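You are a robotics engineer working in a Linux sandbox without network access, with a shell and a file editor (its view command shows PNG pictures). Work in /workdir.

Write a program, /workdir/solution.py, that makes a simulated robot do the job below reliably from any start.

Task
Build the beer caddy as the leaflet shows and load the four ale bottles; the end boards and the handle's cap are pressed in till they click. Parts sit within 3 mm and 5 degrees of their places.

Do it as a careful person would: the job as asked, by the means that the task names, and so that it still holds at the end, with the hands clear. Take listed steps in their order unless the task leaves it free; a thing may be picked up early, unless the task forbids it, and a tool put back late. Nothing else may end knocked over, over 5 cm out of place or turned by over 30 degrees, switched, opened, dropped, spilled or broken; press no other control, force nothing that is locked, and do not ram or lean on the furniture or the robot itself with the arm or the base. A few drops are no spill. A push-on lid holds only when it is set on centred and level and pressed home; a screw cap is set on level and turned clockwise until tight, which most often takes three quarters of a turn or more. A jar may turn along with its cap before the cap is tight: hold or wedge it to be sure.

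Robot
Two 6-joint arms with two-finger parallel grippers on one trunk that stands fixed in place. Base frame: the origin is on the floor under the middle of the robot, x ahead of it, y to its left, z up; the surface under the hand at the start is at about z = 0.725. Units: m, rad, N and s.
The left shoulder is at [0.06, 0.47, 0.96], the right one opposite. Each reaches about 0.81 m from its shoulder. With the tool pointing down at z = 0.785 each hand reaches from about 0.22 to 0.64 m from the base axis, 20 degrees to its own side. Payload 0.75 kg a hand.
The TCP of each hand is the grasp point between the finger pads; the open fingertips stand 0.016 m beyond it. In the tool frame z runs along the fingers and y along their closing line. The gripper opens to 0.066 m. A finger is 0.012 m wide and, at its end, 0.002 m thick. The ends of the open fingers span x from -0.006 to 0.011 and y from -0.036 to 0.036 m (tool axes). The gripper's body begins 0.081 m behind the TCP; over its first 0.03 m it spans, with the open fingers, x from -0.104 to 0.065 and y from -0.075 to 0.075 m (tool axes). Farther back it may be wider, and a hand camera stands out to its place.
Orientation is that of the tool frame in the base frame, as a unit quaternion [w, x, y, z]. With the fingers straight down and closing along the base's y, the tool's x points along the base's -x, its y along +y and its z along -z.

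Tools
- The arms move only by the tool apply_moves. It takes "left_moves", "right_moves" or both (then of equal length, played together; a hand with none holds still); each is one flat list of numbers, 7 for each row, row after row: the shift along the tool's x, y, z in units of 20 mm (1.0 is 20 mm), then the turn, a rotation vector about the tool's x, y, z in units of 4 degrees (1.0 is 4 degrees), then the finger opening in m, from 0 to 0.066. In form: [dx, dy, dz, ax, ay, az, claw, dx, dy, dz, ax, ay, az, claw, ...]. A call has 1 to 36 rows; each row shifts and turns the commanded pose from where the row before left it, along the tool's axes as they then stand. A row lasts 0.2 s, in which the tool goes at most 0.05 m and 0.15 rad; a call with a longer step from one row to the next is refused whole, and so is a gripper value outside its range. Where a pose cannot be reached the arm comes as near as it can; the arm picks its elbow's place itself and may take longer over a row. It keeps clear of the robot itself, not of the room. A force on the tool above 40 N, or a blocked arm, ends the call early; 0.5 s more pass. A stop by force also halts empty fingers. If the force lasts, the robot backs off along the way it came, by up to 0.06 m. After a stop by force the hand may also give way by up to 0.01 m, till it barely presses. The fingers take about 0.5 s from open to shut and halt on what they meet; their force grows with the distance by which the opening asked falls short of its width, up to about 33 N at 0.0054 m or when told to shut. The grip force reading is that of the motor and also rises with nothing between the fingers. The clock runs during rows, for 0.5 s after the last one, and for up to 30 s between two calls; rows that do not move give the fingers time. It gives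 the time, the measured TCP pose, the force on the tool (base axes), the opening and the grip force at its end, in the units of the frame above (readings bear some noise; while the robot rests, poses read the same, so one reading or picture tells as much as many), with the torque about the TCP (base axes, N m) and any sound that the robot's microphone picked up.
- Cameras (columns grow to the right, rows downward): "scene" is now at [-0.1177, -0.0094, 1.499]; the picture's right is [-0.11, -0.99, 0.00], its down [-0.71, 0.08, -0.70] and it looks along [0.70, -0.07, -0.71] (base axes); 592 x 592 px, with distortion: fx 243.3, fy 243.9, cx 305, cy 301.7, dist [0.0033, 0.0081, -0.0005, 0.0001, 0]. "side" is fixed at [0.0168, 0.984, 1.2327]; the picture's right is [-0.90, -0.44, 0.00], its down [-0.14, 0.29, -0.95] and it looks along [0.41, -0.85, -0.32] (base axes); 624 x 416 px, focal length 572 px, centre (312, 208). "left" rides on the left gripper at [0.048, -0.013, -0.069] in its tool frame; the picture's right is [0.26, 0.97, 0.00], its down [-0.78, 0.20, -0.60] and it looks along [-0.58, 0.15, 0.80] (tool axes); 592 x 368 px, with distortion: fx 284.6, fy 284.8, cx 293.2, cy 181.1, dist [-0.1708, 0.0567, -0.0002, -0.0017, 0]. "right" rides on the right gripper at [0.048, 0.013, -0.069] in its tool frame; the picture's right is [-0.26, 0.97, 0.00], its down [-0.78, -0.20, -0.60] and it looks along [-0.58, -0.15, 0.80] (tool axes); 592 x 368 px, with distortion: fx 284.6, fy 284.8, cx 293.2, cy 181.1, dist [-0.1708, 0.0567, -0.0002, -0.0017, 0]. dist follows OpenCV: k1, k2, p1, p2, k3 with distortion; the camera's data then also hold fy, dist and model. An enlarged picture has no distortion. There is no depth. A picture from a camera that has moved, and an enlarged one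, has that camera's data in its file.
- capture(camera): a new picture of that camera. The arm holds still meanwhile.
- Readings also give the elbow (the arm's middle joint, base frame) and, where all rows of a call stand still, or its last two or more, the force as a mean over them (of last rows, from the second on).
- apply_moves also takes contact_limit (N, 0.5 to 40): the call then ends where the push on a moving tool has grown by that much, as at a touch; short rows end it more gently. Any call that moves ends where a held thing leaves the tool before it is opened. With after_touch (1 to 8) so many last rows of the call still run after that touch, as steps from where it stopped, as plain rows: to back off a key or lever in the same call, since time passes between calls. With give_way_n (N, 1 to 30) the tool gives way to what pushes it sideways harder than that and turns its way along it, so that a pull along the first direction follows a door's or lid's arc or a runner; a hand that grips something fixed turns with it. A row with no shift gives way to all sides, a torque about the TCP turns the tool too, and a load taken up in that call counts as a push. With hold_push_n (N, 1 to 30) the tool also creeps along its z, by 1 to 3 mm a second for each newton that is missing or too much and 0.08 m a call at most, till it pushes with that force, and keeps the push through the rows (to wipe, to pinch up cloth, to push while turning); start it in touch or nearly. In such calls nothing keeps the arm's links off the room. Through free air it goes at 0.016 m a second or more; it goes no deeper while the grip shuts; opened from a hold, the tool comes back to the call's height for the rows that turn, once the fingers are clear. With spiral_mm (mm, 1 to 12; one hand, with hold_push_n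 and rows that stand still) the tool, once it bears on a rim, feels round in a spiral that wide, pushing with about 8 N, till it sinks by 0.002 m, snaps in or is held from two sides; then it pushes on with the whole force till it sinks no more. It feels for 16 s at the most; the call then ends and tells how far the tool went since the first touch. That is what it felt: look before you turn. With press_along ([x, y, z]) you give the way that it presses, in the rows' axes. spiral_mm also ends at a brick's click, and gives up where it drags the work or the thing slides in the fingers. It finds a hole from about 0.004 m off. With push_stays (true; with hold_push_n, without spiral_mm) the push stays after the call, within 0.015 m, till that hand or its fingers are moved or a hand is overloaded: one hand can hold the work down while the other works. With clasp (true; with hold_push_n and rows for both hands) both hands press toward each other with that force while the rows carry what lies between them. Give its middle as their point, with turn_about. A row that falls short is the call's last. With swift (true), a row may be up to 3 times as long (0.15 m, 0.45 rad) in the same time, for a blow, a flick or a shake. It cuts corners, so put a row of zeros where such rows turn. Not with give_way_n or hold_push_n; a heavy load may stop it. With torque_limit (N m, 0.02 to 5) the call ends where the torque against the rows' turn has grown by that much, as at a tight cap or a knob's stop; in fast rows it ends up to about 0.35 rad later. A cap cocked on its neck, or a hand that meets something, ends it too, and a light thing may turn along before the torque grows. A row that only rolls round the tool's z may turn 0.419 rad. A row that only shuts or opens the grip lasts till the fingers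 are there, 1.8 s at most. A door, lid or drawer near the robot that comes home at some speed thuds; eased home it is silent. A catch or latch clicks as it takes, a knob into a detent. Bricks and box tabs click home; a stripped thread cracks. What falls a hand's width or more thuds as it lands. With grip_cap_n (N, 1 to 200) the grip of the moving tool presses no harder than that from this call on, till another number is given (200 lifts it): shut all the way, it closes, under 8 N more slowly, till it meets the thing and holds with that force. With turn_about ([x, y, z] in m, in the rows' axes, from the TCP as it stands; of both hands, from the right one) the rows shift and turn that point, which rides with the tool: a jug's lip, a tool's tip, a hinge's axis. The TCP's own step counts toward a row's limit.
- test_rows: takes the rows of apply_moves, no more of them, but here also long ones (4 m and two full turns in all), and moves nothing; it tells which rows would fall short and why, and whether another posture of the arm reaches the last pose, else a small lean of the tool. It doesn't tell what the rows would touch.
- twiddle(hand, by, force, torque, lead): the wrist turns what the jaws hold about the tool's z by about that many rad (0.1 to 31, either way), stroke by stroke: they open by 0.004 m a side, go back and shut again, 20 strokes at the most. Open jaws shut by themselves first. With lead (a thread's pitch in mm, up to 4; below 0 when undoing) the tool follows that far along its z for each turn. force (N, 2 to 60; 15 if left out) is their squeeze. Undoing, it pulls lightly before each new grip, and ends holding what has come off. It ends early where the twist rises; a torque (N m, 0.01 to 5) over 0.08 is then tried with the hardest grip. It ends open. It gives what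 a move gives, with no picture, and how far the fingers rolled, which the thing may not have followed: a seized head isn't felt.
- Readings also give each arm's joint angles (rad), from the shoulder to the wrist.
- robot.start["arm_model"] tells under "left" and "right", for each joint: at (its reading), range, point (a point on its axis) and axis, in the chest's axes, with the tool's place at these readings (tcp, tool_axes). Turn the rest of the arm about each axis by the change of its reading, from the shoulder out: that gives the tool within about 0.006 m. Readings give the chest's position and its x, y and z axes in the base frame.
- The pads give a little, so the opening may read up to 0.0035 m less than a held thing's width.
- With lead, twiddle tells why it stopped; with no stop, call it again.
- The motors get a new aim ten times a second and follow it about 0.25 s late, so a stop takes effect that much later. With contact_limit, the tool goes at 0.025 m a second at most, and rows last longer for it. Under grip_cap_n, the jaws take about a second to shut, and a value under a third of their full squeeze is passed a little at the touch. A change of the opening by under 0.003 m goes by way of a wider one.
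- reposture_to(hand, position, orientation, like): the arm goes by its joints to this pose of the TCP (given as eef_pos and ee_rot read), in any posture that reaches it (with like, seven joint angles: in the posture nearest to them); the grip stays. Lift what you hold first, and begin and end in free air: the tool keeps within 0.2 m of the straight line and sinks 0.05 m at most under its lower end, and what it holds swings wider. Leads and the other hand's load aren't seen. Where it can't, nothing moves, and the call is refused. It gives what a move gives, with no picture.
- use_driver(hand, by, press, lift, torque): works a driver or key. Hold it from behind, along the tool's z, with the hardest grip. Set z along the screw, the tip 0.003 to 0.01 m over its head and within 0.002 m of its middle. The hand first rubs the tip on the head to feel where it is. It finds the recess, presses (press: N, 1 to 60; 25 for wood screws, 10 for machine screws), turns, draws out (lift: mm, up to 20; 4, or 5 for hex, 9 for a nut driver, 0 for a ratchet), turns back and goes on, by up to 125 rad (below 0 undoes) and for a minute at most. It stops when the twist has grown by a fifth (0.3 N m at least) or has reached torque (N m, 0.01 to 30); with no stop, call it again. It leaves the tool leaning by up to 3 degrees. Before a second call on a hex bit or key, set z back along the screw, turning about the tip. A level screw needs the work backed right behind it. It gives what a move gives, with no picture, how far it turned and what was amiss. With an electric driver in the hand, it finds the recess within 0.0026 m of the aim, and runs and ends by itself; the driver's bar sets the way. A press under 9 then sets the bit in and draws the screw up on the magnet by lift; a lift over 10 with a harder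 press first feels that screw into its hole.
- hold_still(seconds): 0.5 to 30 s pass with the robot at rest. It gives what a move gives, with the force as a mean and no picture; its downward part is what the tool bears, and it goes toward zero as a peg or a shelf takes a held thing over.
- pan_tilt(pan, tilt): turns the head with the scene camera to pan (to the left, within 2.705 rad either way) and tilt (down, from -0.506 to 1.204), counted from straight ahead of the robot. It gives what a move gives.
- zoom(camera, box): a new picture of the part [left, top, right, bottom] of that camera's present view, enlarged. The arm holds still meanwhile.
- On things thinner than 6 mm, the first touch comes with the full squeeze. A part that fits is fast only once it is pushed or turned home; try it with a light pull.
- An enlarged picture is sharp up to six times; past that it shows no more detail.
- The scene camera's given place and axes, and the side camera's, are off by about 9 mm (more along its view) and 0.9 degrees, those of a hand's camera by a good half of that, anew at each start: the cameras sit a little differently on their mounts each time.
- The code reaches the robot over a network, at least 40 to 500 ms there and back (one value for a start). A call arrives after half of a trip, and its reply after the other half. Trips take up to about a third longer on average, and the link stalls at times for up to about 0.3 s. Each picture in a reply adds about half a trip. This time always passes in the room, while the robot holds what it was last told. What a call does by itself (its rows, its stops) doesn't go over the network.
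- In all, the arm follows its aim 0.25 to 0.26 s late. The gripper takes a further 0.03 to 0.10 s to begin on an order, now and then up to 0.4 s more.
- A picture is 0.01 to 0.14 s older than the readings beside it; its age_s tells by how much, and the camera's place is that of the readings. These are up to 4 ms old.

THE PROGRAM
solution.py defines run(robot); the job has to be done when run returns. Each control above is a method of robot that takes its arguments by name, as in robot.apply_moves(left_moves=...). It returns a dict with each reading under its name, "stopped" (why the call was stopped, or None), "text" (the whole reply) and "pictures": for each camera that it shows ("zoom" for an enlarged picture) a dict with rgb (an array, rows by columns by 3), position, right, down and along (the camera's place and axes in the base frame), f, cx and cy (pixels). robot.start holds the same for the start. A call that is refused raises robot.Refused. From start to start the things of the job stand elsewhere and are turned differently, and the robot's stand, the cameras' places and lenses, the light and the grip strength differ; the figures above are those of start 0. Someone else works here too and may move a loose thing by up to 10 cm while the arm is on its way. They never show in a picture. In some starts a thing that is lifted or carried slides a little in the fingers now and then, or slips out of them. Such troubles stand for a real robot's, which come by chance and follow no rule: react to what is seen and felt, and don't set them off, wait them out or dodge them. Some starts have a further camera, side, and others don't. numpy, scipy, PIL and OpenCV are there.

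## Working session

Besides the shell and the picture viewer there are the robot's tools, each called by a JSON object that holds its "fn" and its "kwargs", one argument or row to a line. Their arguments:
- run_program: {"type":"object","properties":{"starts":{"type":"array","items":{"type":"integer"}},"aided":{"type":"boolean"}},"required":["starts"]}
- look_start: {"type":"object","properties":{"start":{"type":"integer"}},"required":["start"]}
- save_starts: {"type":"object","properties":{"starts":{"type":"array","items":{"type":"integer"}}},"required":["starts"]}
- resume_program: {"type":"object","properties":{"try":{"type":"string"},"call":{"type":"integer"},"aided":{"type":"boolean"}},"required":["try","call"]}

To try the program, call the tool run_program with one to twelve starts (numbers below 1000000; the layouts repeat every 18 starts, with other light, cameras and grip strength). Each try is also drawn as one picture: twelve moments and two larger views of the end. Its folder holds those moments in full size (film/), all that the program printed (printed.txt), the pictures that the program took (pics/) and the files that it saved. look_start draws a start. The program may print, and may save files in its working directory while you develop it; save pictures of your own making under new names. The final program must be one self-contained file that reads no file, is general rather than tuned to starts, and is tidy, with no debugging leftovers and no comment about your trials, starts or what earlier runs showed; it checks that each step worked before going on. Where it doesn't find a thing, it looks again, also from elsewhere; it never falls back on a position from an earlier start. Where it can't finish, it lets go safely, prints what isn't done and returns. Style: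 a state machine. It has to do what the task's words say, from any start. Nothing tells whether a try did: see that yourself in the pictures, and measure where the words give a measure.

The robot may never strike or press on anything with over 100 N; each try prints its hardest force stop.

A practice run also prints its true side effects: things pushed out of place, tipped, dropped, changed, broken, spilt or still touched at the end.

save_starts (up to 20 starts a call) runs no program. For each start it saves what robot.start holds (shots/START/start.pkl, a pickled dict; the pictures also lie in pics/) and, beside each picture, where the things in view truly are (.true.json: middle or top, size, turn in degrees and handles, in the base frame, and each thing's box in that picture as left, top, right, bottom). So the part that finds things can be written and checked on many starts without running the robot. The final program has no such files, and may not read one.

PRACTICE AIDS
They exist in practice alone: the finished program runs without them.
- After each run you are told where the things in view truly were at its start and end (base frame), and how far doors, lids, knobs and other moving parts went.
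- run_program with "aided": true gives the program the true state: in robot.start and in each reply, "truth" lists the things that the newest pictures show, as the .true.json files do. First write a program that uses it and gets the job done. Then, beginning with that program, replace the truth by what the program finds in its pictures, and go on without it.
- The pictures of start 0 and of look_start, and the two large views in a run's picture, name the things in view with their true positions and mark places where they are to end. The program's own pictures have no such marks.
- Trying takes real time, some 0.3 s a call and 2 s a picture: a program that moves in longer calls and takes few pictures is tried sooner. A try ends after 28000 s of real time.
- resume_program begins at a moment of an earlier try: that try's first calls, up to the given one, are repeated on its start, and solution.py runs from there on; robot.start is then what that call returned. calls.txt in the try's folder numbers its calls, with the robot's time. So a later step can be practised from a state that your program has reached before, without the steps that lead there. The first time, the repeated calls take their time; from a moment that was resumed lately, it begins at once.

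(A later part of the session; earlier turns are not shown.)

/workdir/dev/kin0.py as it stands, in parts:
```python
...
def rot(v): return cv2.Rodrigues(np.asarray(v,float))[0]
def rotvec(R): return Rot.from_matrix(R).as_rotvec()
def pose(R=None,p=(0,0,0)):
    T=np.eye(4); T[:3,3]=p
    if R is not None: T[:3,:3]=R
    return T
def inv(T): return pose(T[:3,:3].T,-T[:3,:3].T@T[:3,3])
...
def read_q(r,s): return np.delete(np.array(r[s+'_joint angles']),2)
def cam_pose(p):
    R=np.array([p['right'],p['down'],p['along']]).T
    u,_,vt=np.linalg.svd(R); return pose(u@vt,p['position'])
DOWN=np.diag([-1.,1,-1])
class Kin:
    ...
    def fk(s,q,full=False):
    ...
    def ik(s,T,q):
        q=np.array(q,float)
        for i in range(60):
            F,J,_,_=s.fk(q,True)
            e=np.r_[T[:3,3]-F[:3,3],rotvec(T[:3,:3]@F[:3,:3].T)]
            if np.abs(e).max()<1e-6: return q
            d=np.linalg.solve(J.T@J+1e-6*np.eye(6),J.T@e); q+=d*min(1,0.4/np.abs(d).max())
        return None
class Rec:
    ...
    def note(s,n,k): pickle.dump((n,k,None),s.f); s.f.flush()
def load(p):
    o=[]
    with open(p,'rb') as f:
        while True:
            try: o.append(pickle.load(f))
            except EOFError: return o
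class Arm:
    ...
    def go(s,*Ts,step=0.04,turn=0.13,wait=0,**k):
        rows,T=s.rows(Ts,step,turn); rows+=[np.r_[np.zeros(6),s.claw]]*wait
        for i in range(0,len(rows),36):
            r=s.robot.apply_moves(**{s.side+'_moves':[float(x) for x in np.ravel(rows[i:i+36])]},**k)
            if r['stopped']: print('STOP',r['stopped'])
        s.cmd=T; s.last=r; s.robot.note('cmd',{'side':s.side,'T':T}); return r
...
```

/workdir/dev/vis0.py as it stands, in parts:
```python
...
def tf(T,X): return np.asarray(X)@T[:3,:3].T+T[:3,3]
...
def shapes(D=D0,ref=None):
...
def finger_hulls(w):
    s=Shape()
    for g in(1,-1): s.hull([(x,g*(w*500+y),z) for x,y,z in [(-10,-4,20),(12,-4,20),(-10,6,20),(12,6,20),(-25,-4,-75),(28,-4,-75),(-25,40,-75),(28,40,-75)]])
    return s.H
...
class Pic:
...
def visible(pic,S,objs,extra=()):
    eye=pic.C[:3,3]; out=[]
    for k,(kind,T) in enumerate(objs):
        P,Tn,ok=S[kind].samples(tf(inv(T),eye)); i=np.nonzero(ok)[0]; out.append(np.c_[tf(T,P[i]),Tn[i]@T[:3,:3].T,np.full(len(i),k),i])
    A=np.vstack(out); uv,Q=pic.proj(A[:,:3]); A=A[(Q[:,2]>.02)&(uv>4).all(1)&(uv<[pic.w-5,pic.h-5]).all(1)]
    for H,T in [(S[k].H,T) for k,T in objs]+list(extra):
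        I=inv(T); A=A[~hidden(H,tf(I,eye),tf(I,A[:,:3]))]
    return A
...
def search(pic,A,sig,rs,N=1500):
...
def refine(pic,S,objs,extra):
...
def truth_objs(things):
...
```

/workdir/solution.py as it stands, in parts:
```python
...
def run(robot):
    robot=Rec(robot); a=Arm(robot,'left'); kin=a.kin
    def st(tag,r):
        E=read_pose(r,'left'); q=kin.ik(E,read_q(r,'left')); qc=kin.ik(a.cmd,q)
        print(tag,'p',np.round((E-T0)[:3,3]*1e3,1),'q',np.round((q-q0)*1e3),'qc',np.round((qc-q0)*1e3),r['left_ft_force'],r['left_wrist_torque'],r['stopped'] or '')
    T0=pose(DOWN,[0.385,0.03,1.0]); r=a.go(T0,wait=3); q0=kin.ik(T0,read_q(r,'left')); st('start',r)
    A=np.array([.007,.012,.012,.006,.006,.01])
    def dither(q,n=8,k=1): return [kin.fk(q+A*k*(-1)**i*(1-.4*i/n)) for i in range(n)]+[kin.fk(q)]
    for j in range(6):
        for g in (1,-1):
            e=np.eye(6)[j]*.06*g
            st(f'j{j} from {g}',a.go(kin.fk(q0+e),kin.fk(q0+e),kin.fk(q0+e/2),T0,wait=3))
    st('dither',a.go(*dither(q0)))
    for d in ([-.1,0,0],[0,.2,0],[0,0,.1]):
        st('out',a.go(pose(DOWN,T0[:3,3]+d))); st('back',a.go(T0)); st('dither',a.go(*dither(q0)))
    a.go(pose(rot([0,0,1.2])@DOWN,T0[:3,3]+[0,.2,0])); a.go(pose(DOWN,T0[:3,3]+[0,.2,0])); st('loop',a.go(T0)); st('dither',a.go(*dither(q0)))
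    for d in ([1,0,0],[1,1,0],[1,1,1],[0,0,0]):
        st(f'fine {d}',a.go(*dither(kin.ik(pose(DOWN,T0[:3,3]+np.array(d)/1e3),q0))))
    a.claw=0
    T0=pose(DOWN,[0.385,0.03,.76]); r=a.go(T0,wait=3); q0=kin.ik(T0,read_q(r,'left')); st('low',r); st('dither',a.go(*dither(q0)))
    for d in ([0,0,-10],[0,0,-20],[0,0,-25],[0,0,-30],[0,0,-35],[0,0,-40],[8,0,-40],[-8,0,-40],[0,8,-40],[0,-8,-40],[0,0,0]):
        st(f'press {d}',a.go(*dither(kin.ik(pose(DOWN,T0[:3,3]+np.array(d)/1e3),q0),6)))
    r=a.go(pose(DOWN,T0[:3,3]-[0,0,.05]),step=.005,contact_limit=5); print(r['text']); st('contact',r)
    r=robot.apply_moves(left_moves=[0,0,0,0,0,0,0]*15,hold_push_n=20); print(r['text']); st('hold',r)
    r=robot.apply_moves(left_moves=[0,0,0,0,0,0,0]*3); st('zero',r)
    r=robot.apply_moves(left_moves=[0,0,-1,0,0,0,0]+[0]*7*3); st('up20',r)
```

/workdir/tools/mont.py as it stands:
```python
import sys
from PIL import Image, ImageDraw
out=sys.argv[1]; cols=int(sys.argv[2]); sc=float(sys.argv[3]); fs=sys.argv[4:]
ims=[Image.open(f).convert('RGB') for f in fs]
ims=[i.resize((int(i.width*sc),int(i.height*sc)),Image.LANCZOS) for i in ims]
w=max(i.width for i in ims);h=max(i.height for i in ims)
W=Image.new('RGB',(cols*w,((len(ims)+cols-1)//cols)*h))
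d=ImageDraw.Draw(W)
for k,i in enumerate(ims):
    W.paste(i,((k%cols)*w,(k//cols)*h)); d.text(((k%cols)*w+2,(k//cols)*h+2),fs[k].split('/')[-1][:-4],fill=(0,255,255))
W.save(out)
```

```bash
cd /workdir; grep -v '^right\|^chest\|elbow' $(ls -d runs/* | tail -1)/printed.txt
```

```text
start p [-0.1 -0.4  1.6] q [  0.  24. -51.   1.  35.   4.] qc [ 0.  0. -0.  0.  0.  0.] [-2.7, 3.4, -2.1] [-0.02, -0.01, 0.02] 
j0 from 1 p [ 0.3 -0.5  0.7] q [ -0.  25. -50.   1.  33.   2.] qc [ 0. -0.  0.  0. -0.  0.] [-2.8, 3.2, -1.6] [-0.02, -0.02, 0.01] 
j0 from -1 p [ 1.7 -0.8 -1.4] q [ -3.  20. -33.   5.  17.   2.] qc [ 0.  0. -0.  0.  0.  0.] [0.1, -0.6, -0.1] [0.0, 0.03, 0.02] 
j1 from 1 p [  1.6  -0.1 -10.9] q [ -4.  34. -26.   4.  17.   1.] qc [ 0.  0. -0.  0.  0.  0.] [2.3, -2.2, 0.9] [-0.01, -0.01, -0.01] 
j1 from -1 p [0.7 0.7 5.8] q [-3. -7. -6.  3.  3. -0.] qc [ 0.  0. -0.  0.  0.  0.] [0.6, -1.1, 0.6] [0.06, -0.04, 0.0] 
j2 from 1 p [ 0.5  1.4 -4.1] q [-3.  9. -3.  2.  8.  2.] qc [ 0.  0. -0.  0.  0.  0.] [-1.6, 1.4, -1.5] [0.02, 0.0, -0.01] 
j2 from -1 p [ 1.5 -0.8 -1.8] q [ -4.  15. -21.   6.   9.   2.] qc [ 0.  0. -0.  0.  0.  0.] [1.0, -2.6, 1.2] [0.02, 0.01, -0.04] 
j3 from 1 p [ 0.1 -0.2  0.1] q [ -3.  17. -32.  10.  22.   1.] qc [ 0.  0. -0.  0.  0.  0.] [-1.0, 0.8, -1.8] [0.0, 0.03, 0.0] 
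j3 from -1 p [ 1.4  0.6 -1.3] q [ -3.  17. -27.   1.  19.   1.] qc [ 0.  0. -0.  0.  0.  0.] [-1.4, 2.5, -1.6] [0.01, -0.03, 0.03] 
j4 from 1 p [ 2.  -0.6 -1.4] q [ -3.  15. -24.   2.  10.   2.] qc [ 0.  0. -0.  0.  0.  0.] [1.8, -1.5, 1.5] [0.01, 0.03, -0.01] 
j4 from -1 p [ 1.4 -1.  -6.1] q [-2. 11. -1.  4. -6.  3.] qc [ 0.  0. -0.  0.  0.  0.] [1.7, -1.9, -0.2] [-0.01, -0.07, -0.02] 
j5 from 1 p [ 1.8  0.  -2. ] q [ -3.  17. -25.   1.  13.   5.] qc [ 0.  0. -0.  0.  0.  0.] [-1.7, 0.2, 0.0] [-0.01, -0.06, 0.01] 
j5 from -1 p [ 1.7 -0.2 -2.1] q [ -3.  17. -26.   1.  14. -10.] qc [ 0.  0. -0.  0.  0.  0.] [1.4, -2.0, 1.6] [0.01, 0.01, -0.06] 
dither p [ 1.1 -1.2 -3. ] q [ -2.  16. -19.   5.   7.   3.] qc [ 0. -0.  0. -0. -0. -0.] [1.3, -1.5, 0.8] [0.05, 0.0, -0.01] 
out p [-99.1  -2.   -5.8] q [ 163. -283.  521.    1. -226.  159.] qc [ 164. -302.  533.    0. -231.  163.] [1.0, -3.7, 0.9] [0.01, 0.03, -0.04] 
back p [-0.6  1.   0.1] q [-0. -5. 10.  0. -2. 10.] qc [ 0.  0. -0.  0.  0.  0.] [-2.5, 3.0, -0.1] [-0.01, -0.03, 0.03] 
dither p [ 0.3 -1.2 -6.8] q [ 0. 11.  2.  1. -5.  1.] qc [-0. -0.  0. -0. -0. -0.] [2.8, -4.8, 0.9] [0.03, 0.0, 0.02] 
out p [  1.7 198.   -2.7] q [-302. -618. 1020.   11. -398. -298.] qc [-299. -631. 1028.   -0. -398. -299.] [1.7, -1.8, 0.1] [0.0, 0.01, 0.06] 
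back p [-0.9  1.5  0.2] q [ -4. -13.  23.   9.  -9.  -7.] qc [ 0.  0. -0.  0.  0.  0.] [-2.5, 2.9, -1.7] [0.02, 0.03, -0.03] 
dither p [ 0.6 -0.3 -3.1] q [ -2.  17. -22.   3.  14.   1.] qc [ 0. -0.  0. -0. -0. -0.] [-2.4, 3.3, -1.0] [-0.07, 0.02, -0.01] 
Traceback (most recent call last):
  File "solution.py", line 18, in run
    st('out',a.go(pose(DOWN,T0[:3,3]+d))); st('back',a.go(T0)); st('dither',a.go(*dither(q0)))
    ~~^^^^^^^^^^^^^^^^^^^^^^^^^^^^^^^^^^^
  File "solution.py", line 8, in st
    print(tag,'p',np.round((E-T0)[:3,3]*1e3,1),'q',np.round((q-q0)*1e3),'qc',np.round((qc-q0)*1e3),r['left_ft_force'],r['left_wrist_torque'],r['stopped'] or '')
                                                                                       ~~^~~
TypeError: unsupported operand type(s) for -: 'NoneType' and 'float'
```

```bash
cd /workdir; cat > dev/lay.py <<'EOF'
import pickle,numpy as np,json,glob
def things(s):
    th={}
    for f in glob.glob(f'/workdir/shots/{s}/pics/*.true.json'):
        for x in json.load(open(f))['things']: th[(x['name'],tuple(x['centre']))]=x
    return list(th.values())
ref={'mill hopper':(.44,-.425),'mill spindle':(.565,-.43),'butter board':(.39,.445),'whole butter stick':(.39,.4),'steel mixing bowl':(.8,-.22),'microwave dish':(.49,.445),'mill drawer':(.428,-.52)}
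def stand(s):
    for t in things(s):
        if t['name'] in ref: return np.array(t['centre'][:2])-ref[t['name']]
if __name__=='__main__':
    seen={}
    for s in range(18):
        o=stand(s); line=''
        for t in sorted(things(s),key=lambda t:t['name']):
            c=np.array(t['centre'][:2])-(o if o is not None else 0)
            if t['name'] in('caddy base','parts rack','leaflet'): line+=' %s(%.0f,%.0f,%.0f)'%(t['name'][-4:],*(c*1e3),t['yaw'])
            if t['name'] in('ale bottle','handle end cap'): line+=' %s(%.0f,%.0f)'%(t['name'][0],*(c*1e3))
            seen[t['name']]=(np.round(c,3),t['size'],t['foot_top_z'],t['tilt'])
            if s in(9,17) and t['name']=='caddy base': print(t)
        print(s,None if o is None else np.round(o,2),line)
    for k,v in seen.items(): print(k,*v)
EOF
python3 dev/lay.py; python3 tools/mont.py pics/m.png 3 1 shots/{9,3,4,14,16,17}/pics/000_side.png
```

```text
0 [0. 0.]  a(435,-204) a(455,-314) a(539,-200) a(582,-294) base(505,-47,-89) h(367,-261) rack(495,195,-89)
1 [-0.05 -0.05]  a(403,-203) a(408,-298) a(579,-229) a(531,-321) base(524,-34,-90) h(366,-29) flet(727,-15,-92) rack(473,207,-88)
2 [0. 0.]  a(475,-204) a(454,-312) a(354,-67) a(555,-315) base(514,-49,-91) h(379,-216) rack(464,200,-89)
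3 [-0.05  0.05]  a(481,-239) a(428,-338) a(565,-344) a(365,-204) base(498,-35,-84) h(344,-355) flet(731,-62,-91)
4 [-0.1   0.15]  a(464,-226) a(549,-321) a(559,-213) a(353,-378) base(513,-46,-92) h(368,-201) rack(485,194,-88)
5 [-0.05  0.05]  a(363,-148) a(351,-333) a(575,-199) a(487,-252) base(526,-34,-89) h(391,-223) flet(719,-37,-90) rack(463,188,-90)
6 [-0.05  0.  ]  a(346,-5) a(363,-107) a(517,-211) a(469,-332) base(521,-29,-94) h(414,-226) rack(480,202,-90)
7 [0. 0.]  a(391,-219) a(479,-319) a(549,-206) a(599,-333) base(513,-34,-91) h(472,-182) rack(498,198,-89)
8 [-0.05 -0.05]  a(584,-251) a(491,-317) a(385,-216) a(361,-99) base(519,-56,-91) h(495,-208) flet(725,-31,-90) rack(489,193,-93)
{'name': 'caddy base', 'centre': [0.432, 0.051, 0.736], 'size': [0.2, 0.19, 0.022], 'yaw': 0.0, 'tilt': 0, 'foot_top_z': [0.725, 0.747], 'box': [-19, -17, 178, 127]}
9 [-0.05  0.1 ]  a(444,-227) a(433,-316) a(572,-199) a(589,-315) base(482,-49,0) h(364,-274) flet(709,-30,-90) rack(487,200,-90)
10 [-0.05  0.05]  a(369,-133) a(478,-324) a(444,-217) a(544,-190) base(521,-28,-88) h(371,-294) flet(732,-21,-90) rack(475,193,-88)
11 [0.  0.1]  a(401,-196) a(565,-291) a(570,-188) a(420,-339) base(515,-35,-90) h(469,-208) rack(470,197,-87)
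12 [-0.05  0.  ]  a(539,-211) a(418,-239) a(359,-114) a(632,-345) base(527,-53,-94) h(403,-327) rack(472,193,-86)
13 [ 0.   -0.05]  a(460,-223) a(438,-312) a(564,-208) a(610,-346) base(483,-39,-91) h(341,17)
14 [ 0.05 -0.05]  a(460,-196) a(395,-297) a(557,-214) a(587,-337) base(513,-37,-92) h(374,8) rack(468,192,-95)
15 [0.  0.1]  a(453,-303) a(363,-44) a(511,-206) a(602,-345) base(529,-38,-92) h(396,-133) rack(484,195,-89)
16 [0.   0.15]  a(390,-329) a(506,-216) a(371,17) a(403,-238) base(515,-35,-90) h(363,-135) flet(728,-6,-93) rack(486,207,-92)
{'name': 'caddy base', 'centre': [0.411, -0.049, 0.736], 'size': [0.2, 0.19, 0.022], 'yaw': 85.0, 'tilt': 0, 'foot_top_z': [0.725, 0.747], 'box': [84, -20, 265, 159]}
17 [-0.1  0. ]  a(461,-212) a(399,-322) a(568,-224) a(571,-334) base(511,-49,85) h(348,-29) rack(481,190,-94)
ale bottle [ 0.571 -0.334] [0.06, 0.06, 0.206] [0.725, 0.931] 0
caddy base [ 0.511 -0.049] [0.2, 0.19, 0.022] [0.725, 0.747] 0
caddy end board [0.583 0.182] [0.012, 0.19, 0.208] [0.733, 0.941] 0
caddy handle [0.386 0.192] [0.03, 0.03, 0.207] [0.733, 0.768] 90
caddy slat [0.486 0.189] [0.2, 0.008, 0.04] [0.733, 0.773] 0
handle end cap [ 0.348 -0.029] [0.03, 0.03, 0.019] [0.725, 0.744] 0
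mill drawer [ 0.428 -0.52 ] [0.07, 0.103, 0.042] [0.725, 0.767] 0
mill hopper [ 0.44  -0.425] [0.058, 0.058, 0.055] [0.725, 0.78] 0
mill spindle [ 0.565 -0.43 ] [0.024, 0.024, 0.121] [0.731, 0.852] 0
parts rack [0.481 0.19 ] [0.2, 0.25, 0.04] [0.725, 0.765] 0
spindle rest [ 0.565 -0.43 ] [0.06, 0.06, 0.016] [0.725, 0.741] 0
leaflet [ 0.728 -0.006] [0.46, 0.16, 0.209] [0.725, 0.934] 0
steel mixing bowl [ 0.8  -0.22] [0.26, 0.256, 0.125] [1.05, 1.175] 0
butter board [0.39  0.445] [0.235, 0.058, 0.006] [0.725, 0.731] 0
whole butter stick [0.39 0.4 ] [0.12, 0.032, 0.032] [0.731, 0.763] 0
egg [0.757 0.348] [0.043, 0.043, 0.057] [1.046, 1.106] 94
microwave dish [0.49  0.445] [0.206, 0.072, 0.046] [0.725, 0.771] 0
side plate [0.765 0.35 ] [0.2, 0.197, 0.02] [1.05, 1.07] 0
burr ring [ 0.565 -0.525] [0.036, 0.036, 0.02] [0.725, 0.745] 0
salt mill base [ 0.55  -0.645] [0.116, 0.116, 0.082] [0.725, 0.807] 0
```

View /workdir/pics/m.png

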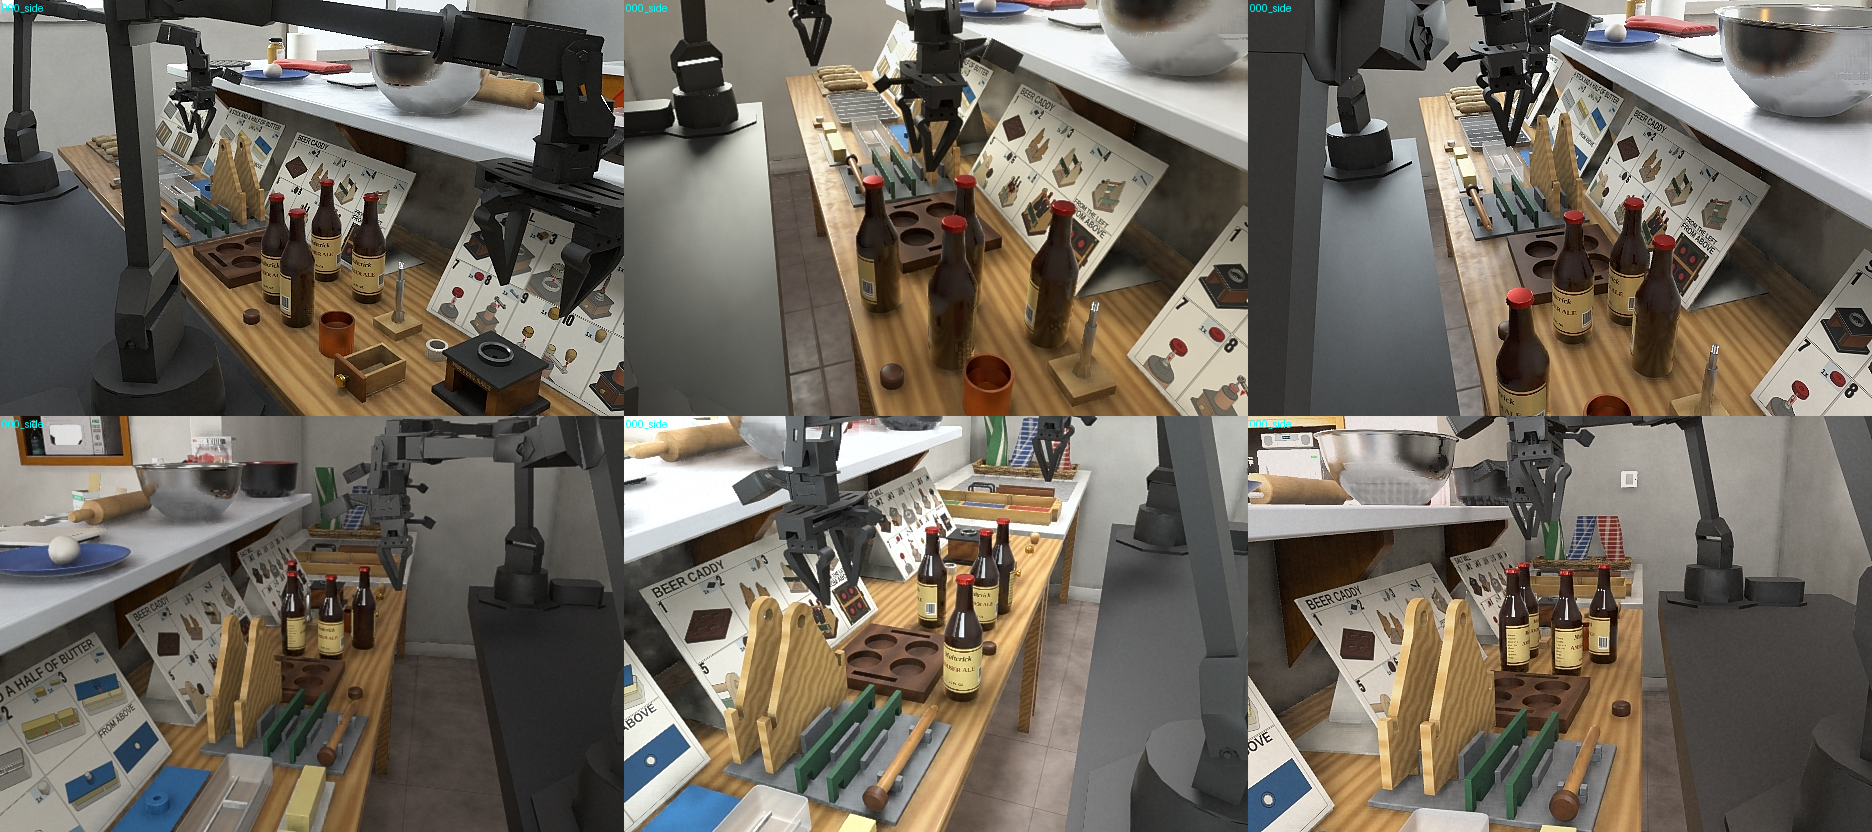

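```bash
cd /workdir; sed -i 's/T0=pose(DOWN,\[0.385,0.03,1.0\])/T0=pose(DOWN,[0.36,0.1,0.88])/; s/\[0.385,0.03,.76\]/[0.35,0.04,.76]/' solution.py; echo "    print(' '*1500)" >> solution.py
```

```text
(no output)
```

{"fn": "run_program", "kwargs": {
  "starts": [7]
}}

```text
start 7: the program ran to its end; ended at 97 s after 48 calls; force stops 1, the hardest at 40 N; side effects: none; picture: runs/007_start7/film.png
truly, at the start (base frame, m): caddy base middle [0.513, -0.034, 0.736], turned -91.0 degrees; caddy slat middle [0.458, 0.198, 0.753], turned -89.0 degrees; caddy slat middle [0.503, 0.198, 0.753], turned -89.0 degrees; caddy handle middle [0.403, 0.191, 0.751], turned 1.0 degrees; ale bottle middle [0.391, -0.219, 0.828], turned 72.0 degrees; ale bottle middle [0.479, -0.319, 0.828], turned -75.0 degrees; ale bottle middle [0.549, -0.206, 0.828], turned 41.0 degrees; ale bottle middle [0.599, -0.333, 0.828], turned -80.0 degrees; caddy end board middle [0.55, 0.199, 0.837], turned 1.0 degrees; caddy end board middle [0.6, 0.2, 0.837], turned 1.0 degrees; handle end cap middle [0.472, -0.182, 0.734], turned 79.0 degrees; salt mill base middle [0.55, -0.645, 0.766], turned -90.0 degrees; mill drawer middle [0.428, -0.52, 0.746], turned -90.0 degrees; mill hopper middle [0.44, -0.425, 0.752], turned -90.0 degrees; burr ring middle [0.565, -0.525, 0.735], turned -90.0 degrees; parts rack middle [0.498, 0.198, 0.745], turned -89.0 degrees
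truly, at the end (base frame, m): caddy base middle [0.513, -0.034, 0.736], turned -91.0 degrees; caddy slat middle [0.458, 0.198, 0.753], turned -89.0 degrees; caddy slat middle [0.503, 0.198, 0.753], turned -89.0 degrees; caddy handle middle [0.403, 0.191, 0.751], turned 1.0 degrees; ale bottle middle [0.391, -0.219, 0.828], turned 72.0 degrees; ale bottle middle [0.479, -0.319, 0.828], turned -75.0 degrees; ale bottle middle [0.549, -0.206, 0.828], turned 41.0 degrees; ale bottle middle [0.599, -0.333, 0.828], turned -80.0 degrees; caddy end board middle [0.55, 0.199, 0.837], turned 1.0 degrees; caddy end board middle [0.6, 0.2, 0.837], turned 1.0 degrees; handle end cap middle [0.472, -0.182, 0.734], turned 79.0 degrees; parts rack middle [0.498, 0.198, 0.745], turned -89.0 degrees; salt mill base middle [0.55, -0.645, 0.766], turned -90.0 degrees; mill drawer middle [0.428, -0.52, 0.746], turned -90.0 degrees; whole butter stick middle [0.39, 0.4, 0.747], turned -90.0 degrees; leaflet middle [0.731, -0.036, 0.829], turned -87.0 degrees
1, 0.245, 1.1059]
right_eef_pos: [0.3045, -0.7358, 0.9815]
right_ee_rot: [-0.011, 0.001, 1.0, 0.009]
right_ft_force: [0.3, -0.3, 0.7]
right_mean force: [0.08, 0.14, -0.09]
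right_wrist_torque: [-0.03, -0.03, 0.03]
right_gripper_width: 0.0659
right_grasp_force: 0.2
right_joint angles: [-0.826, 0.056, 0.0, 1.768, -0.005, 1.347, -0.822]
right_elbow: [0.112, -0.5259, 1.256]
left joints allow a turn about the tool's z of: [4.014, -2.094]
chest position: [-0.0002, 0.0001, 0.9599]
chest axes: [[1.0, 0.0, 0.0004], [0.0, 1.0, -0.0002], [-0.0004, 0.0002, 1.0]]
stops so far: 1, the hardest at 40 N
hold p [ -5.   -6.4 -18.5] q [ 14.  38.  -5.   3. -44.   9.] qc [  0. 104. -16.   0. -88.  -0.] [-6.8, 10.7, 18.4] [0.16, 0.26, -0.08] 
zero p [ -5.   -6.4 -18.5] q [ 14.  38.  -5.   3. -44.   9.] qc [  0. 104. -16.   0. -88.  -0.] [-7.4, 10.7, 19.2] [0.15, 0.22, -0.06] 
up20 p [ -5.2  -5.2 -18.2] q [ 13.  37.  -4.   2. -39.   8.] qc [  0. 104. -16.   0. -88.  -0.] [1.0, -2.0, -1.5] [-0.01, 0.01, 0.0]
```

```bash
cd /workdir; grep -v '^right\|^chest\|elbow' $(ls -d runs/* | tail -1)/printed.txt | sed 's/qc \[[-0. ]*\]//; s/  */ /g'
```

```text
start p [-0.7 -2. 3. ] q [ 4. -2. -7. -0. 6. 4.] [-0.3, 0.1, 0.0] [0.04, 0.03, 0.01] 
j0 from 1 p [ 0.3 -2.2 2.9] q [ 2. -2. -7. 1. 2. 2.] [0.6, -0.7, 1.0] [0.05, 0.01, 0.01] 
j0 from -1 p [ 1.7 -1. 1.9] q [-1. -2. -4. -1. -3. -1.] [0.0, -0.1, 0.0] [-0.03, 0.01, -0.01] 
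j1 from 1 p [ 0. -0.1 -6.8] q [-2. 16. -3. 4. -2. -1.] [1.2, -2.8, -0.6] [0.0, -0.01, -0.04] 
j1 from -1 p [ 1.1 -1.1 5.8] q [ -1. -10. -4. 2. 2. -2.] [-0.5, 0.0, -0.8] [-0.02, -0.02, 0.0] 
j2 from 1 p [-0.9 1.1 0.5] q [-2. -3. 3. 5. 4. -2.] [-1.7, 1.0, 0.7] [0.0, 0.03, -0.01] 
j2 from -1 p [ 2. -2.5 4.2] q [ -1. -2. -12. 3. 4. -1.] [0.8, -0.6, 0.7] [-0.01, 0.01, -0.02] 
j3 from 1 p [ 0.6 -1.7 2.4] q [-0. -1. -8. 4. 4. 0.] [-0.1, 0.5, 0.8] [-0.06, 0.0, -0.02] 
j3 from -1 p [0.8 0.3 1.9] q [-1. -1. -6. -1. 8. -1.] [-1.6, 2.4, 0.2] [-0.01, -0.06, -0.05] 
j4 from 1 p [ 0.7 -1.3 2. ] q [-1. -1. -6. 4. 2. -1.] [0.3, 0.1, 0.4] [0.02, 0.03, -0.01] 
j4 from -1 p [ 1. -1.9 1.6] q [-1. -1. -4. 5. -4. -1.] [0.2, -0.5, 0.4] [-0.06, -0.05, -0.01] 
j5 from 1 p [ 0.7 -2. 1.2] q [-0. -1. -3. 5. -5. 4.] [1.3, -0.9, 0.4] [0.0, -0.02, 0.04] 
j5 from -1 p [ 1.1 -1.4 0.9] q [-1. -1. -1. 2. -6. -6.] [0.2, -1.0, 0.2] [0.01, -0.01, -0.06] 
dither p [-0.7 -0.8 0.2] q [-0. -0. -1. 6. 0. -2.] [0.1, -0.3, -0.5] [0.02, 0.04, 0.01] 
out p [-98.6 -1.7 -3.1] q [ 184. -155. 269. 3. -110. 178.] qc [ 186. -168. 278. 0. -110. 186.] [0.8, -2.0, -0.7] [-0.02, -0.04, -0.02] 
back p [-1.9 1.1 0.2] q [ 1. -8. 13. 1. -6. 7.] [-1.8, 2.1, -0.1] [0.01, 0.02, 0.06] 
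dither p [-0.8 -0.1 -2. ] q [ 0. 5. -1. 4. 1. 1.] [-1.1, 0.4, -0.9] [-0.05, -0.01, 0.03] 
out p [ 0.7 196. -2.1] q [-369. -367. 586. 9. -214. -371.] qc [-374. -381. 597. -0. -216. -374.] [2.0, -0.7, 0.6] [-0.01, -0.02, 0.01] 
back p [-1.5 2. 1.2] q [-2. -9. 11. 5. -1. -8.] [-1.4, 2.6, 0.7] [0.0, 0.04, 0.03] 
dither p [ 0.7 -0.5 1.3] q [-1. -0. -5. 1. 3. -2.] [-0.1, 0.3, 0.2] [0.0, 0.0, -0.02] 
out p [-0.8 1.5 88.9] q [ -2. -71. -190. 2. 283. -2.] qc [ -0. -86. -203. -0. 289. 0.] [-0.1, -0.1, -0.7] [-0.02, -0.01, 0.02] 
back p [ 2.1 -2.3 6.7] q [ -1. -6. -14. 2. 8. -2.] [0.3, -0.4, 0.4] [0.05, 0.01, 0.0] 
dither p [ 0.8 -1.3 0.3] q [-2. 2. -5. 6. -1. -4.] [0.1, 0.2, -0.1] [0.0, -0.02, 0.02] 
loop p [-1.5 0.5 1.3] q [ -2. -6. 5. 11. 1. -12.] [-1.6, 2.2, 0.8] [0.04, 0.02, -0.04] 
dither p [ 0.2 -0.3 -1.4] q [-1. 6. -5. 2. 3. -3.] [0.3, 1.2, -1.0] [-0.03, -0.04, 0.03] 
fine [1, 0, 0] p [ 0.6 -0.4 -0.6] q [-1. 6. -7. 2. 6. -4.] qc [-2. 2. -3. -0. 1. -2.] [-0.5, 0.5, -0.1] [0.01, 0.01, -0.01] 
fine [1, 1, 0] p [ 0.8 -0.5 -1.1] q [-1. 7. -8. 2. 5. -4.] qc [-3. -0. 1. -0. -0. -3.] [-0.5, 1.1, 0.3] [-0.03, -0.02, -0.01] 
fine [1, 1, 1] p [ 0.5 0. -0.7] q [-2. 6. -8. 2. 9. -5.] qc [-3. -2. -1. -0. 2. -3.] [-0.6, -0.1, -0.6] [-0.03, 0.01, 0.02] 
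fine [0, 0, 0] p [ 1.4 -0.9 0.3] q [ -2. 5. -10. 2. 6. -4.] [0.2, 0.0, 0.5] [0.02, 0.0, -0.01] 
low p [0.8 1.3 2.8] q [-3. -7. 3. 2. 5. -8.] [-1.2, 1.9, 0.4] [0.05, 0.03, 0.0] 
dither p [ 1.3 -0.2 0.9] q [ -1. 3. -10. -3. 10. -4.] [-0.8, 0.7, -0.4] [0.05, 0.03, -0.04] 
press [0, 0, -10] p [ 0.9 -1. -8.2] q [ -1. 23. -14. 3. -5. -5.] qc [ 0. 20. -1. 0. -19. -0.] [-1.1, 2.7, 0.1] [-0.04, -0.03, 0.02] 
press [0, 0, -20] p [ 1.9 -2.6 -18. ] q [ -0. 41. -13. 0. -35. -2.] qc [ 0. 40. -3. 0. -37. -0.] [0.9, -0.5, 0.2] [0.01, -0.03, 0.0] 
press [0, 0, -25] p [ 1.3 -2.3 -18.5] q [ -0. 43. -15. 3. -31. -2.] qc [ 0. 50. -4. 0. -46. -0.] [-0.9, 2.3, 6.1] [0.08, 0.05, -0.05] 
press [0, 0, -30] p [ 1.4 -2.3 -18.5] q [ 0. 42. -14. 1. -33. -0.] qc [ 0. 61. -6. 0. -55. -0.] [-5.3, 8.5, 14.1] [0.09, 0.15, -0.05] 
press [0, 0, -35] p [ 1.5 -2.4 -18.5] q [ -1. 44. -18. 5. -29. -4.] qc [ 0. 71. -8. 0. -64. -0.] [-8.0, 13.1, 21.6] [0.12, 0.27, -0.06] 
press [0, 0, -40] p [ 1.6 -2.5 -18.6] q [ -1. 45. -18. 5. -29. -4.] qc [ 0. 82. -10. 0. -72. -0.] [-10.0, 14.5, 27.9] [0.32, 0.49, -0.08] 
STOP stopped in row 3 (left hand): the force on the tool passed its limit at 40 N (the readings are from after the stop); the commanded pose is now the measured one
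press [8, 0, -40] p [ 1.9 -5.4 -18.3] q [ 1. 56. -42. 6. -10. -8.] qc [-13. 96. -39. 0. -56. -13.] [0.1, -0.8, 0.6] [-0.03, 0.06, 0.0] stopped in row 3 (left hand): the force on the tool passed its limit at 40 N (the readings are from after the stop); the commanded pose is now the measured one
press [-8, 0, -40] p [ -8.8 -1.9 -18.4] q [ 16. 27. 19. 0. -45. 16.] qc [ 13. 69. 18. 0. -87. 13.] [2.8, -2.3, 2.0] [0.03, 0.04, -0.02] 
press [0, 8, -40] p [ -5.5 4.3 -18.6] q [ 2. 20. 32. 7. -46. -4.] qc [ -9. 62. 32. 0. -94. -9.] [1.6, -1.9, 1.0] [0.05, 0.04, -0.02] 
press [0, -8, -40] p [ -4.5 -9.2 -16.5] q [ 16. 51. -40. 3. -7. 15.] qc [ 9. 102. -53. 0. -49. 8.] [0.4, 1.1, 1.1] [0.01, 0.06, -0.03] 
press [0, 0, 0] p [-7.3 -1.9 14.9] q [ 12. -26. -5. 5. 46. 8.] [0.6, -2.4, -1.2] [-0.01, -0.01, -0.01] 
STOP stopped in row 11 (left hand): the force on the tool changed by as much as was asked; the commanded pose now lies on the row's line, as far along as the tool got
time_s: 90.4
left_eef_pos: [0.345, 0.0346, 0.7417]
left_ee_rot: [0.001, 0.001, 1.0, -0.004]
left_ft_force: [-0.9, 1.1, 1.6]
left_wrist_torque: [-0.06, 0.05, 0.0]
left_gripper_width: 0.0
left_grasp_force: 0.4
left_joint angles: [0.99, 0.874, 0.0, 1.279, 0.005, 0.979, 0.984]
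left joints allow a turn about the tool's z of: [4.014, -2.094]
stops so far: 1, the hardest at 40 N
stopped in row 11 (left hand): the force on the tool changed by as much as was asked; the commanded pose now lies on the row's line, as far along as the tool got
contact p [ -5. -5.4 -18.3] q [ 13. 37. -3. 3. -41. 9.] qc [ 0. 104. -16. 0. -88. -0.] [-0.9, 1.1, 1.6] [-0.06, 0.05, 0.0] stopped in row 11 (left hand): the force on the tool changed by as much as was asked; the commanded pose now lies on the row's line, as far along as the tool got
time_s: 94.0
left_eef_pos: [0.345, 0.0336, 0.7415]
left_ee_rot: [0.002, 0.002, 1.0, -0.005]
left_ft_force: [-6.8, 10.7, 18.4]
left_mean force: [-6.9, 10.48, 18.37]
left_wrist_torque: [0.16, 0.26, -0.08]
left_gripper_width: 0.0016
left_grasp_force: 5.0
left_joint angles: [0.991, 0.876, 0.0, 1.278, 0.003, 0.977, 0.984]
left joints allow a turn about the tool's z of: [4.014, -2.094]
stops so far: 1, the hardest at 40 N
hold p [ -5. -6.4 -18.5] q [ 14. 38. -5. 3. -44. 9.] qc [ 0. 104. -16. 0. -88. -0.] [-6.8, 10.7, 18.4] [0.16, 0.26, -0.08] 
zero p [ -5. -6.4 -18.5] q [ 14. 38. -5. 3. -44. 9.] qc [ 0. 104. -16. 0. -88. -0.] [-7.4, 10.7, 19.2] [0.15, 0.22, -0.06] 
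up20 p [ -5.2 -5.2 -18.2] q [ 13. 37. -4. 2. -39. 8.] qc [ 0. 104. -16. 0. -88. -0.] [1.0, -2.0, -1.5] [-0.01, 0.01, 0.0] 
 
```

```bash
cd /workdir; cat > solution.py <<'EOF'
import sys; sys.path.insert(0,'/workdir/dev')
from kin0 import *
def run(robot):
    robot=Rec(robot); a=Arm(robot,'left'); kin=a.kin
    def st(tag,r): robot.note('tag',tag); robot.zoom(camera='left',box=[150,20,450,206])
    T0=pose(rot([0,0,-.5])@rot([0,-.3,0])@DOWN,[0.40,0.05,0.97]); r=a.go(T0,wait=3); q0=kin.ik(T0,read_q(r,'left')); st('start',r)
    sg=np.array([1,1,-1,1,1,1])
    for k in [3,6,9,12,15,16,17,18,19,20,17,14,11,8,5,2,-1,-4,-7,-10,-11,-12,-13]: st('ramp',a.go(kin.fk(q0+sg*k/1e3),wait=1))
    st('wait',robot.hold_still(seconds=3));st('wait',robot.hold_still(seconds=3))
    A=np.array([.003,.013,.010,.004,.005,.006])
    for k0,k1,n,hold in ((4,1,12,1),(3,1.2,20,1),(2,.8,10,2)):
        for g in (1,-1,1):
            st(f'dither{k0}',a.go(kin.fk(q0+g*sg*.03),kin.fk(q0+g*sg*.03),*[kin.fk(q0+sg*A*(-1)**i*(k0+(k1-k0)*i/(n-1))) for i in range(n) for h in range(hold)],T0))
    for j in range(6):
        for g in (1,-1):
            e=np.eye(6)[j]*.04*g; st(f'j{j} from {g}',a.go(kin.fk(q0+e),kin.fk(q0+e),kin.fk(q0+e/2),T0,wait=2))
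EOF
cat > dev/an.py <<'EOF'
from vis0 import *
np.set_printoptions(suppress=True,linewidth=200)
L=load(sys.argv[1]+'/log.pkl'); start=L[0][2]; kin=Kin(start,'left'); M=inv(kin.T0)@cam_pose(start['pictures']['left']); q0=None
S=shapes(); objs=truth_objs(start['truth']); FH=finger_hulls(.066); extra=lambda C:[(FH,C@inv(M))]; rs=np.random.RandomState(0)
f=lambda v:' '.join('%5.1f'%x for x in v)
for n,k,r in L[1:]:
    if n=='apply_moves': last=r
    if n=='cmd': cmd=k['T']
    if n=='tag': tag=k
    if n=='zoom':
        p=r['pictures']['zoom']; q=kin.ik(cam_pose(p)@inv(M),read_q(last,'left')); qc=kin.ik(cmd,q); pic=Pic(p); C0=pic.C.copy()
        if q0 is None: q0=qc; search(pic,visible(pic,S,objs,extra(pic.C)),np.array([.007]*3+[.03]*3),rs); refine(pic,S,objs,extra); refine(pic,S,objs,extra); E0=inv(C0)@pic.C
        pic.C=C0@E0; refine(pic,S,objs,extra); E=inv(C0@E0)@pic.C
        print('%-10s'%tag,'qc',f((qc-q0)[:1]*1e3),'| q',f((q-q0)*1e3),'| true-read at .25m',f((tf(E,[0,0,.28])-[0,0,.28])*1e3),f(rotvec(E[:3,:3])*1e3))
EOF
```

```text
(no output)
```

{"fn": "run_program", "kwargs": {
  "starts": [7],
  "aided": true
}}

```text
start 7: the program ran to its end; ended at 99 s after 94 calls; force stops 0; side effects: none; picture: runs/008_start7/film.png
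truly, at the start (base frame, m): caddy base middle [0.513, -0.034, 0.736], turned -91.0 degrees; caddy slat middle [0.458, 0.198, 0.753], turned -89.0 degrees; caddy slat middle [0.503, 0.198, 0.753], turned -89.0 degrees; caddy handle middle [0.403, 0.191, 0.751], turned 1.0 degrees; ale bottle middle [0.391, -0.219, 0.828], turned 72.0 degrees; ale bottle middle [0.479, -0.319, 0.828], turned -75.0 degrees; ale bottle middle [0.549, -0.206, 0.828], turned 41.0 degrees; ale bottle middle [0.599, -0.333, 0.828], turned -80.0 degrees; caddy end board middle [0.55, 0.199, 0.837], turned 1.0 degrees; caddy end board middle [0.6, 0.2, 0.837], turned 1.0 degrees; handle end cap middle [0.472, -0.182, 0.734], turned 79.0 degrees; salt mill base middle [0.55, -0.645, 0.766], turned -90.0 degrees; mill drawer middle [0.428, -0.52, 0.746], turned -90.0 degrees; mill hopper middle [0.44, -0.425, 0.752], turned -90.0 degrees; burr ring middle [0.565, -0.525, 0.735], turned -90.0 degrees; parts rack middle [0.498, 0.198, 0.745], turned -89.0 degrees
truly, at the end (base frame, m): caddy base middle [0.513, -0.034, 0.736], turned -91.0 degrees; caddy slat middle [0.458, 0.198, 0.753], turned -89.0 degrees; caddy slat middle [0.503, 0.198, 0.753], turned -89.0 degrees; caddy handle middle [0.403, 0.191, 0.751], turned 1.0 degrees; ale bottle middle [0.391, -0.219, 0.828], turned 72.0 degrees; ale bottle middle [0.479, -0.319, 0.828], turned -75.0 degrees; ale bottle middle [0.549, -0.206, 0.828], turned 41.0 degrees; ale bottle middle [0.599, -0.333, 0.828], turned -80.0 degrees; caddy end board middle [0.55, 0.199, 0.837], turned 1.0 degrees; caddy end board middle [0.6, 0.2, 0.837], turned 1.0 degrees; handle end cap middle [0.472, -0.182, 0.734], turned 79.0 degrees; parts rack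 middle [0.498, 0.198, 0.745], turned -89.0 degrees; salt mill base middle [0.55, -0.645, 0.766], turned -90.0 degrees; mill drawer middle [0.428, -0.52, 0.746], turned -90.0 degrees; leaflet middle [0.731, -0.036, 0.829], turned -87.0 degrees; mill hopper middle [0.44, -0.425, 0.752], turned -90.0 degrees
```

```bash
cd /workdir/dev; python3 an.py $(ls -d ../runs/* | tail -1)
```

```text
start      qc   0.0 | q  -0.5  -4.9   4.7  10.5   5.9  -0.8 | true-read at .25m  -0.0   0.0  -0.0   0.0   0.0   0.0
ramp       qc   3.0 | q  -0.5  -3.6   4.1   9.9   2.6  -0.8 | true-read at .25m   0.1   0.1  -0.0   0.0  -0.1  -0.0
ramp       qc   6.0 | q  -0.8   5.0  -5.8   9.9  11.3  -0.9 | true-read at .25m  -0.2   0.2  -0.2   0.1  -0.2  -0.0
ramp       qc   9.0 | q   4.0   7.5  -7.5  10.4  12.6   1.8 | true-read at .25m   0.2   0.2   0.1   0.3   0.5  -0.2
ramp       qc  12.0 | q   5.4  13.4 -13.7  17.6  18.7   4.0 | true-read at .25m  -0.0   0.2  -0.0   0.3  -1.3  -0.4
ramp       qc  15.0 | q   9.7  15.1 -15.7  17.7  19.8   5.6 | true-read at .25m   0.2   0.1  -0.1   0.5  -1.0  -0.4
ramp       qc  16.0 | q  11.7  15.0 -15.3  17.7  18.7   7.7 | true-read at .25m  -0.1   0.1  -0.3   0.9  -1.1  -0.0
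ramp       qc  17.0 | q  12.0  15.4 -16.3  17.7  19.0   7.8 | true-read at .25m   0.0   0.1  -0.3   1.0  -0.9  -0.0
ramp       qc  18.0 | q  12.4  15.7 -16.7  17.6  18.5   9.0 | true-read at .25m   0.0   0.0  -0.3   1.0  -1.2  -0.1
ramp       qc  19.0 | q  12.8  19.2 -19.6  26.1  22.9   9.2 | true-read at .25m   0.0   0.2  -0.0   0.5  -1.0  -0.1
ramp       qc  20.0 | q  12.9  19.4 -20.2  26.1  23.1   9.2 | true-read at .25m   0.0   0.2  -0.0   0.5  -1.1  -0.2
ramp       qc  17.0 | q  13.0  19.6 -20.5  26.1  23.0   9.2 | true-read at .25m   0.0   0.2  -0.1   0.6  -0.9  -0.1
ramp       qc  14.0 | q  12.7  19.5 -19.3  23.4  11.3   9.2 | true-read at .25m  -0.2   0.4  -0.3   0.7  -0.8   0.1
ramp       qc  11.0 | q  12.9  19.0 -18.5  16.4  12.7   9.2 | true-read at .25m  -0.1   0.4  -0.2   1.0  -0.6  -0.2
ramp       qc   8.0 | q  11.4  19.6 -20.3  16.5  14.0   8.5 | true-read at .25m   0.1   0.2  -0.1   0.6  -0.9  -0.3
ramp       qc   5.0 | q   8.8  20.0 -15.8   7.1   7.1   5.1 | true-read at .25m   0.0   0.4  -0.5   0.5  -0.6  -0.4
ramp       qc   2.0 | q   5.4  18.7 -14.0   6.8   7.1   4.8 | true-read at .25m   0.0   0.3  -0.0   0.7  -0.8  -0.4
ramp       qc  -1.0 | q   2.1  18.8 -13.8   6.6   5.2   3.5 | true-read at .25m   0.1   0.3  -0.0   0.5  -1.0  -0.7
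ramp       qc  -4.0 | q  -2.4  19.3 -12.4   7.1   4.4  -1.3 | true-read at .25m  -0.4   0.3  -0.5  -0.2  -0.4  -0.3
ramp       qc  -7.0 | q  -6.0  14.0  -2.5   6.2  -5.4  -9.8 | true-read at .25m   0.0   0.2  -0.0  -0.3  -0.6  -0.1
ramp       qc -10.0 | q  -6.7  13.1  -0.8  -5.9  -6.8 -11.3 | true-read at .25m  -0.1   0.1  -0.1  -0.2   0.3   0.4
ramp       qc -11.0 | q  -8.0  10.9  -0.3  -5.9  -7.3 -11.5 | true-read at .25m  -0.1   0.3  -0.3  -0.6   0.2   0.2
ramp       qc -12.0 | q  -9.4  10.5   1.7  -5.8  -7.1 -11.6 | true-read at .25m  -0.1   0.3  -0.2  -0.8   0.2   0.3
ramp       qc -13.0 | q  -9.5  10.1   2.1  -5.8  -7.3 -11.6 | true-read at .25m  -0.0   0.4  -0.2  -0.6   0.2   0.2
wait       qc -13.0 | q  -9.9   8.1   3.6  -6.2  -7.7 -11.5 | true-read at .25m  -0.1   0.4  -0.1  -0.1  -0.2   0.1
wait       qc -13.0 | q -10.2   7.1   3.9  -6.3  -7.7 -11.6 | true-read at .25m  -0.0   0.4  -0.1  -0.1  -0.0   0.1
dither4    qc   0.0 | q  -2.1   9.0  -1.4   2.5   3.8  -1.4 | true-read at .25m  -0.1   0.3  -0.1  -0.3  -0.6  -0.5
dither4    qc   0.0 | q  -0.3  12.3  -4.8   2.6  -0.3  -0.6 | true-read at .25m  -0.0   0.4  -0.0  -0.2  -0.7  -0.5
dither4    qc   0.0 | q  -3.6   9.8  -1.3   1.5   1.7  -2.4 | true-read at .25m   0.0   0.2  -0.1  -0.3  -0.1   0.3
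dither3    qc   0.0 | q  -3.7   9.5  -3.3   5.8   1.8  -1.8 | true-read at .25m   0.0   0.2  -0.1  -0.4  -0.1   0.4
dither3    qc   0.0 | q  -1.2  10.4  -2.2   4.4  -2.0   0.3 | true-read at .25m   0.9   0.2  -0.2  -0.4   1.5   2.6
dither3    qc   0.0 | q  -3.0   9.7  -1.2   1.2  -2.4   0.7 | true-read at .25m  -0.2   0.0  -0.1   0.1  -0.3   0.3
dither2    qc   0.0 | q  -3.5   9.2   3.2   4.4  -3.8  -4.2 | true-read at .25m  -0.9   1.0   0.2  -2.9  -2.3  -1.4
dither2    qc   0.0 | q  -0.9  11.3  -2.8   6.3   1.6   0.8 | true-read at .25m   0.0   0.2  -0.2  -0.2  -0.3   0.1
dither2    qc  -0.0 | q  -1.3   8.5   3.1   6.1  -0.4   1.1 | true-read at .25m  -0.1   0.3  -0.0  -0.5  -0.0   0.5
j0 from 1  qc  -0.0 | q  -1.1   8.7   2.5   5.3   3.2   1.3 | true-read at .25m  -0.2   0.0  -0.2   0.4  -0.8  -0.2
j0 from -1 qc   0.0 | q  -3.3   8.0   1.4   2.0   2.5   1.1 | true-read at .25m  -0.3   0.1  -0.1  -0.0  -0.6   0.1
j1 from 1  qc  -0.0 | q  -2.7  23.7  -0.4   1.4   2.7   1.8 | true-read at .25m  -0.2   0.4   0.0  -0.1  -0.5   0.1
j1 from -1 qc   0.0 | q  -3.2  -2.3  -2.0   4.1   4.0   0.6 | true-read at .25m  -0.1   0.1  -0.2   0.0   0.3   0.1
j2 from 1  qc   0.0 | q  -2.8   0.7   2.5   3.0   3.7   1.3 | true-read at .25m   0.0   0.4  -0.4  -0.2  -0.1  -0.1
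j2 from -1 qc   0.0 | q  -3.0   1.2 -11.5   2.7   2.7   0.7 | true-read at .25m  -0.1   0.1  -0.4  -0.1   0.6   0.2
j3 from 1  qc  -0.0 | q  -2.7   1.3  -8.8  11.8   0.0   1.1 | true-read at .25m   0.1   0.1  -0.3   0.1   0.1   0.2
j3 from -1 qc   0.0 | q  -2.9   1.4  -5.4   1.8  -0.9   0.8 | true-read at .25m  -0.0   0.2  -0.2  -0.2   0.2   0.4
j4 from 1  qc  -0.0 | q  -3.0   1.7  -5.3   6.6   7.1   0.5 | true-read at .25m  -0.1   0.1  -0.2  -0.3  -0.5  -0.1
j4 from -1 qc   0.0 | q  -2.8   1.7  -4.0   6.8   0.5   0.3 | true-read at .25m   0.0   0.1  -0.3   0.1   0.2   0.1
j5 from 1  qc   0.0 | q  -2.9   1.5  -3.1   4.4  -3.0   3.8 | true-read at .25m  -0.1   0.1  -0.2  -0.0   0.5   0.5
j5 from -1 qc   0.0 | q  -3.1   2.1  -2.6   2.9  -1.3  -6.5 | true-read at .25m  -0.2   0.4  -0.4  -0.3   0.1   0.1
```

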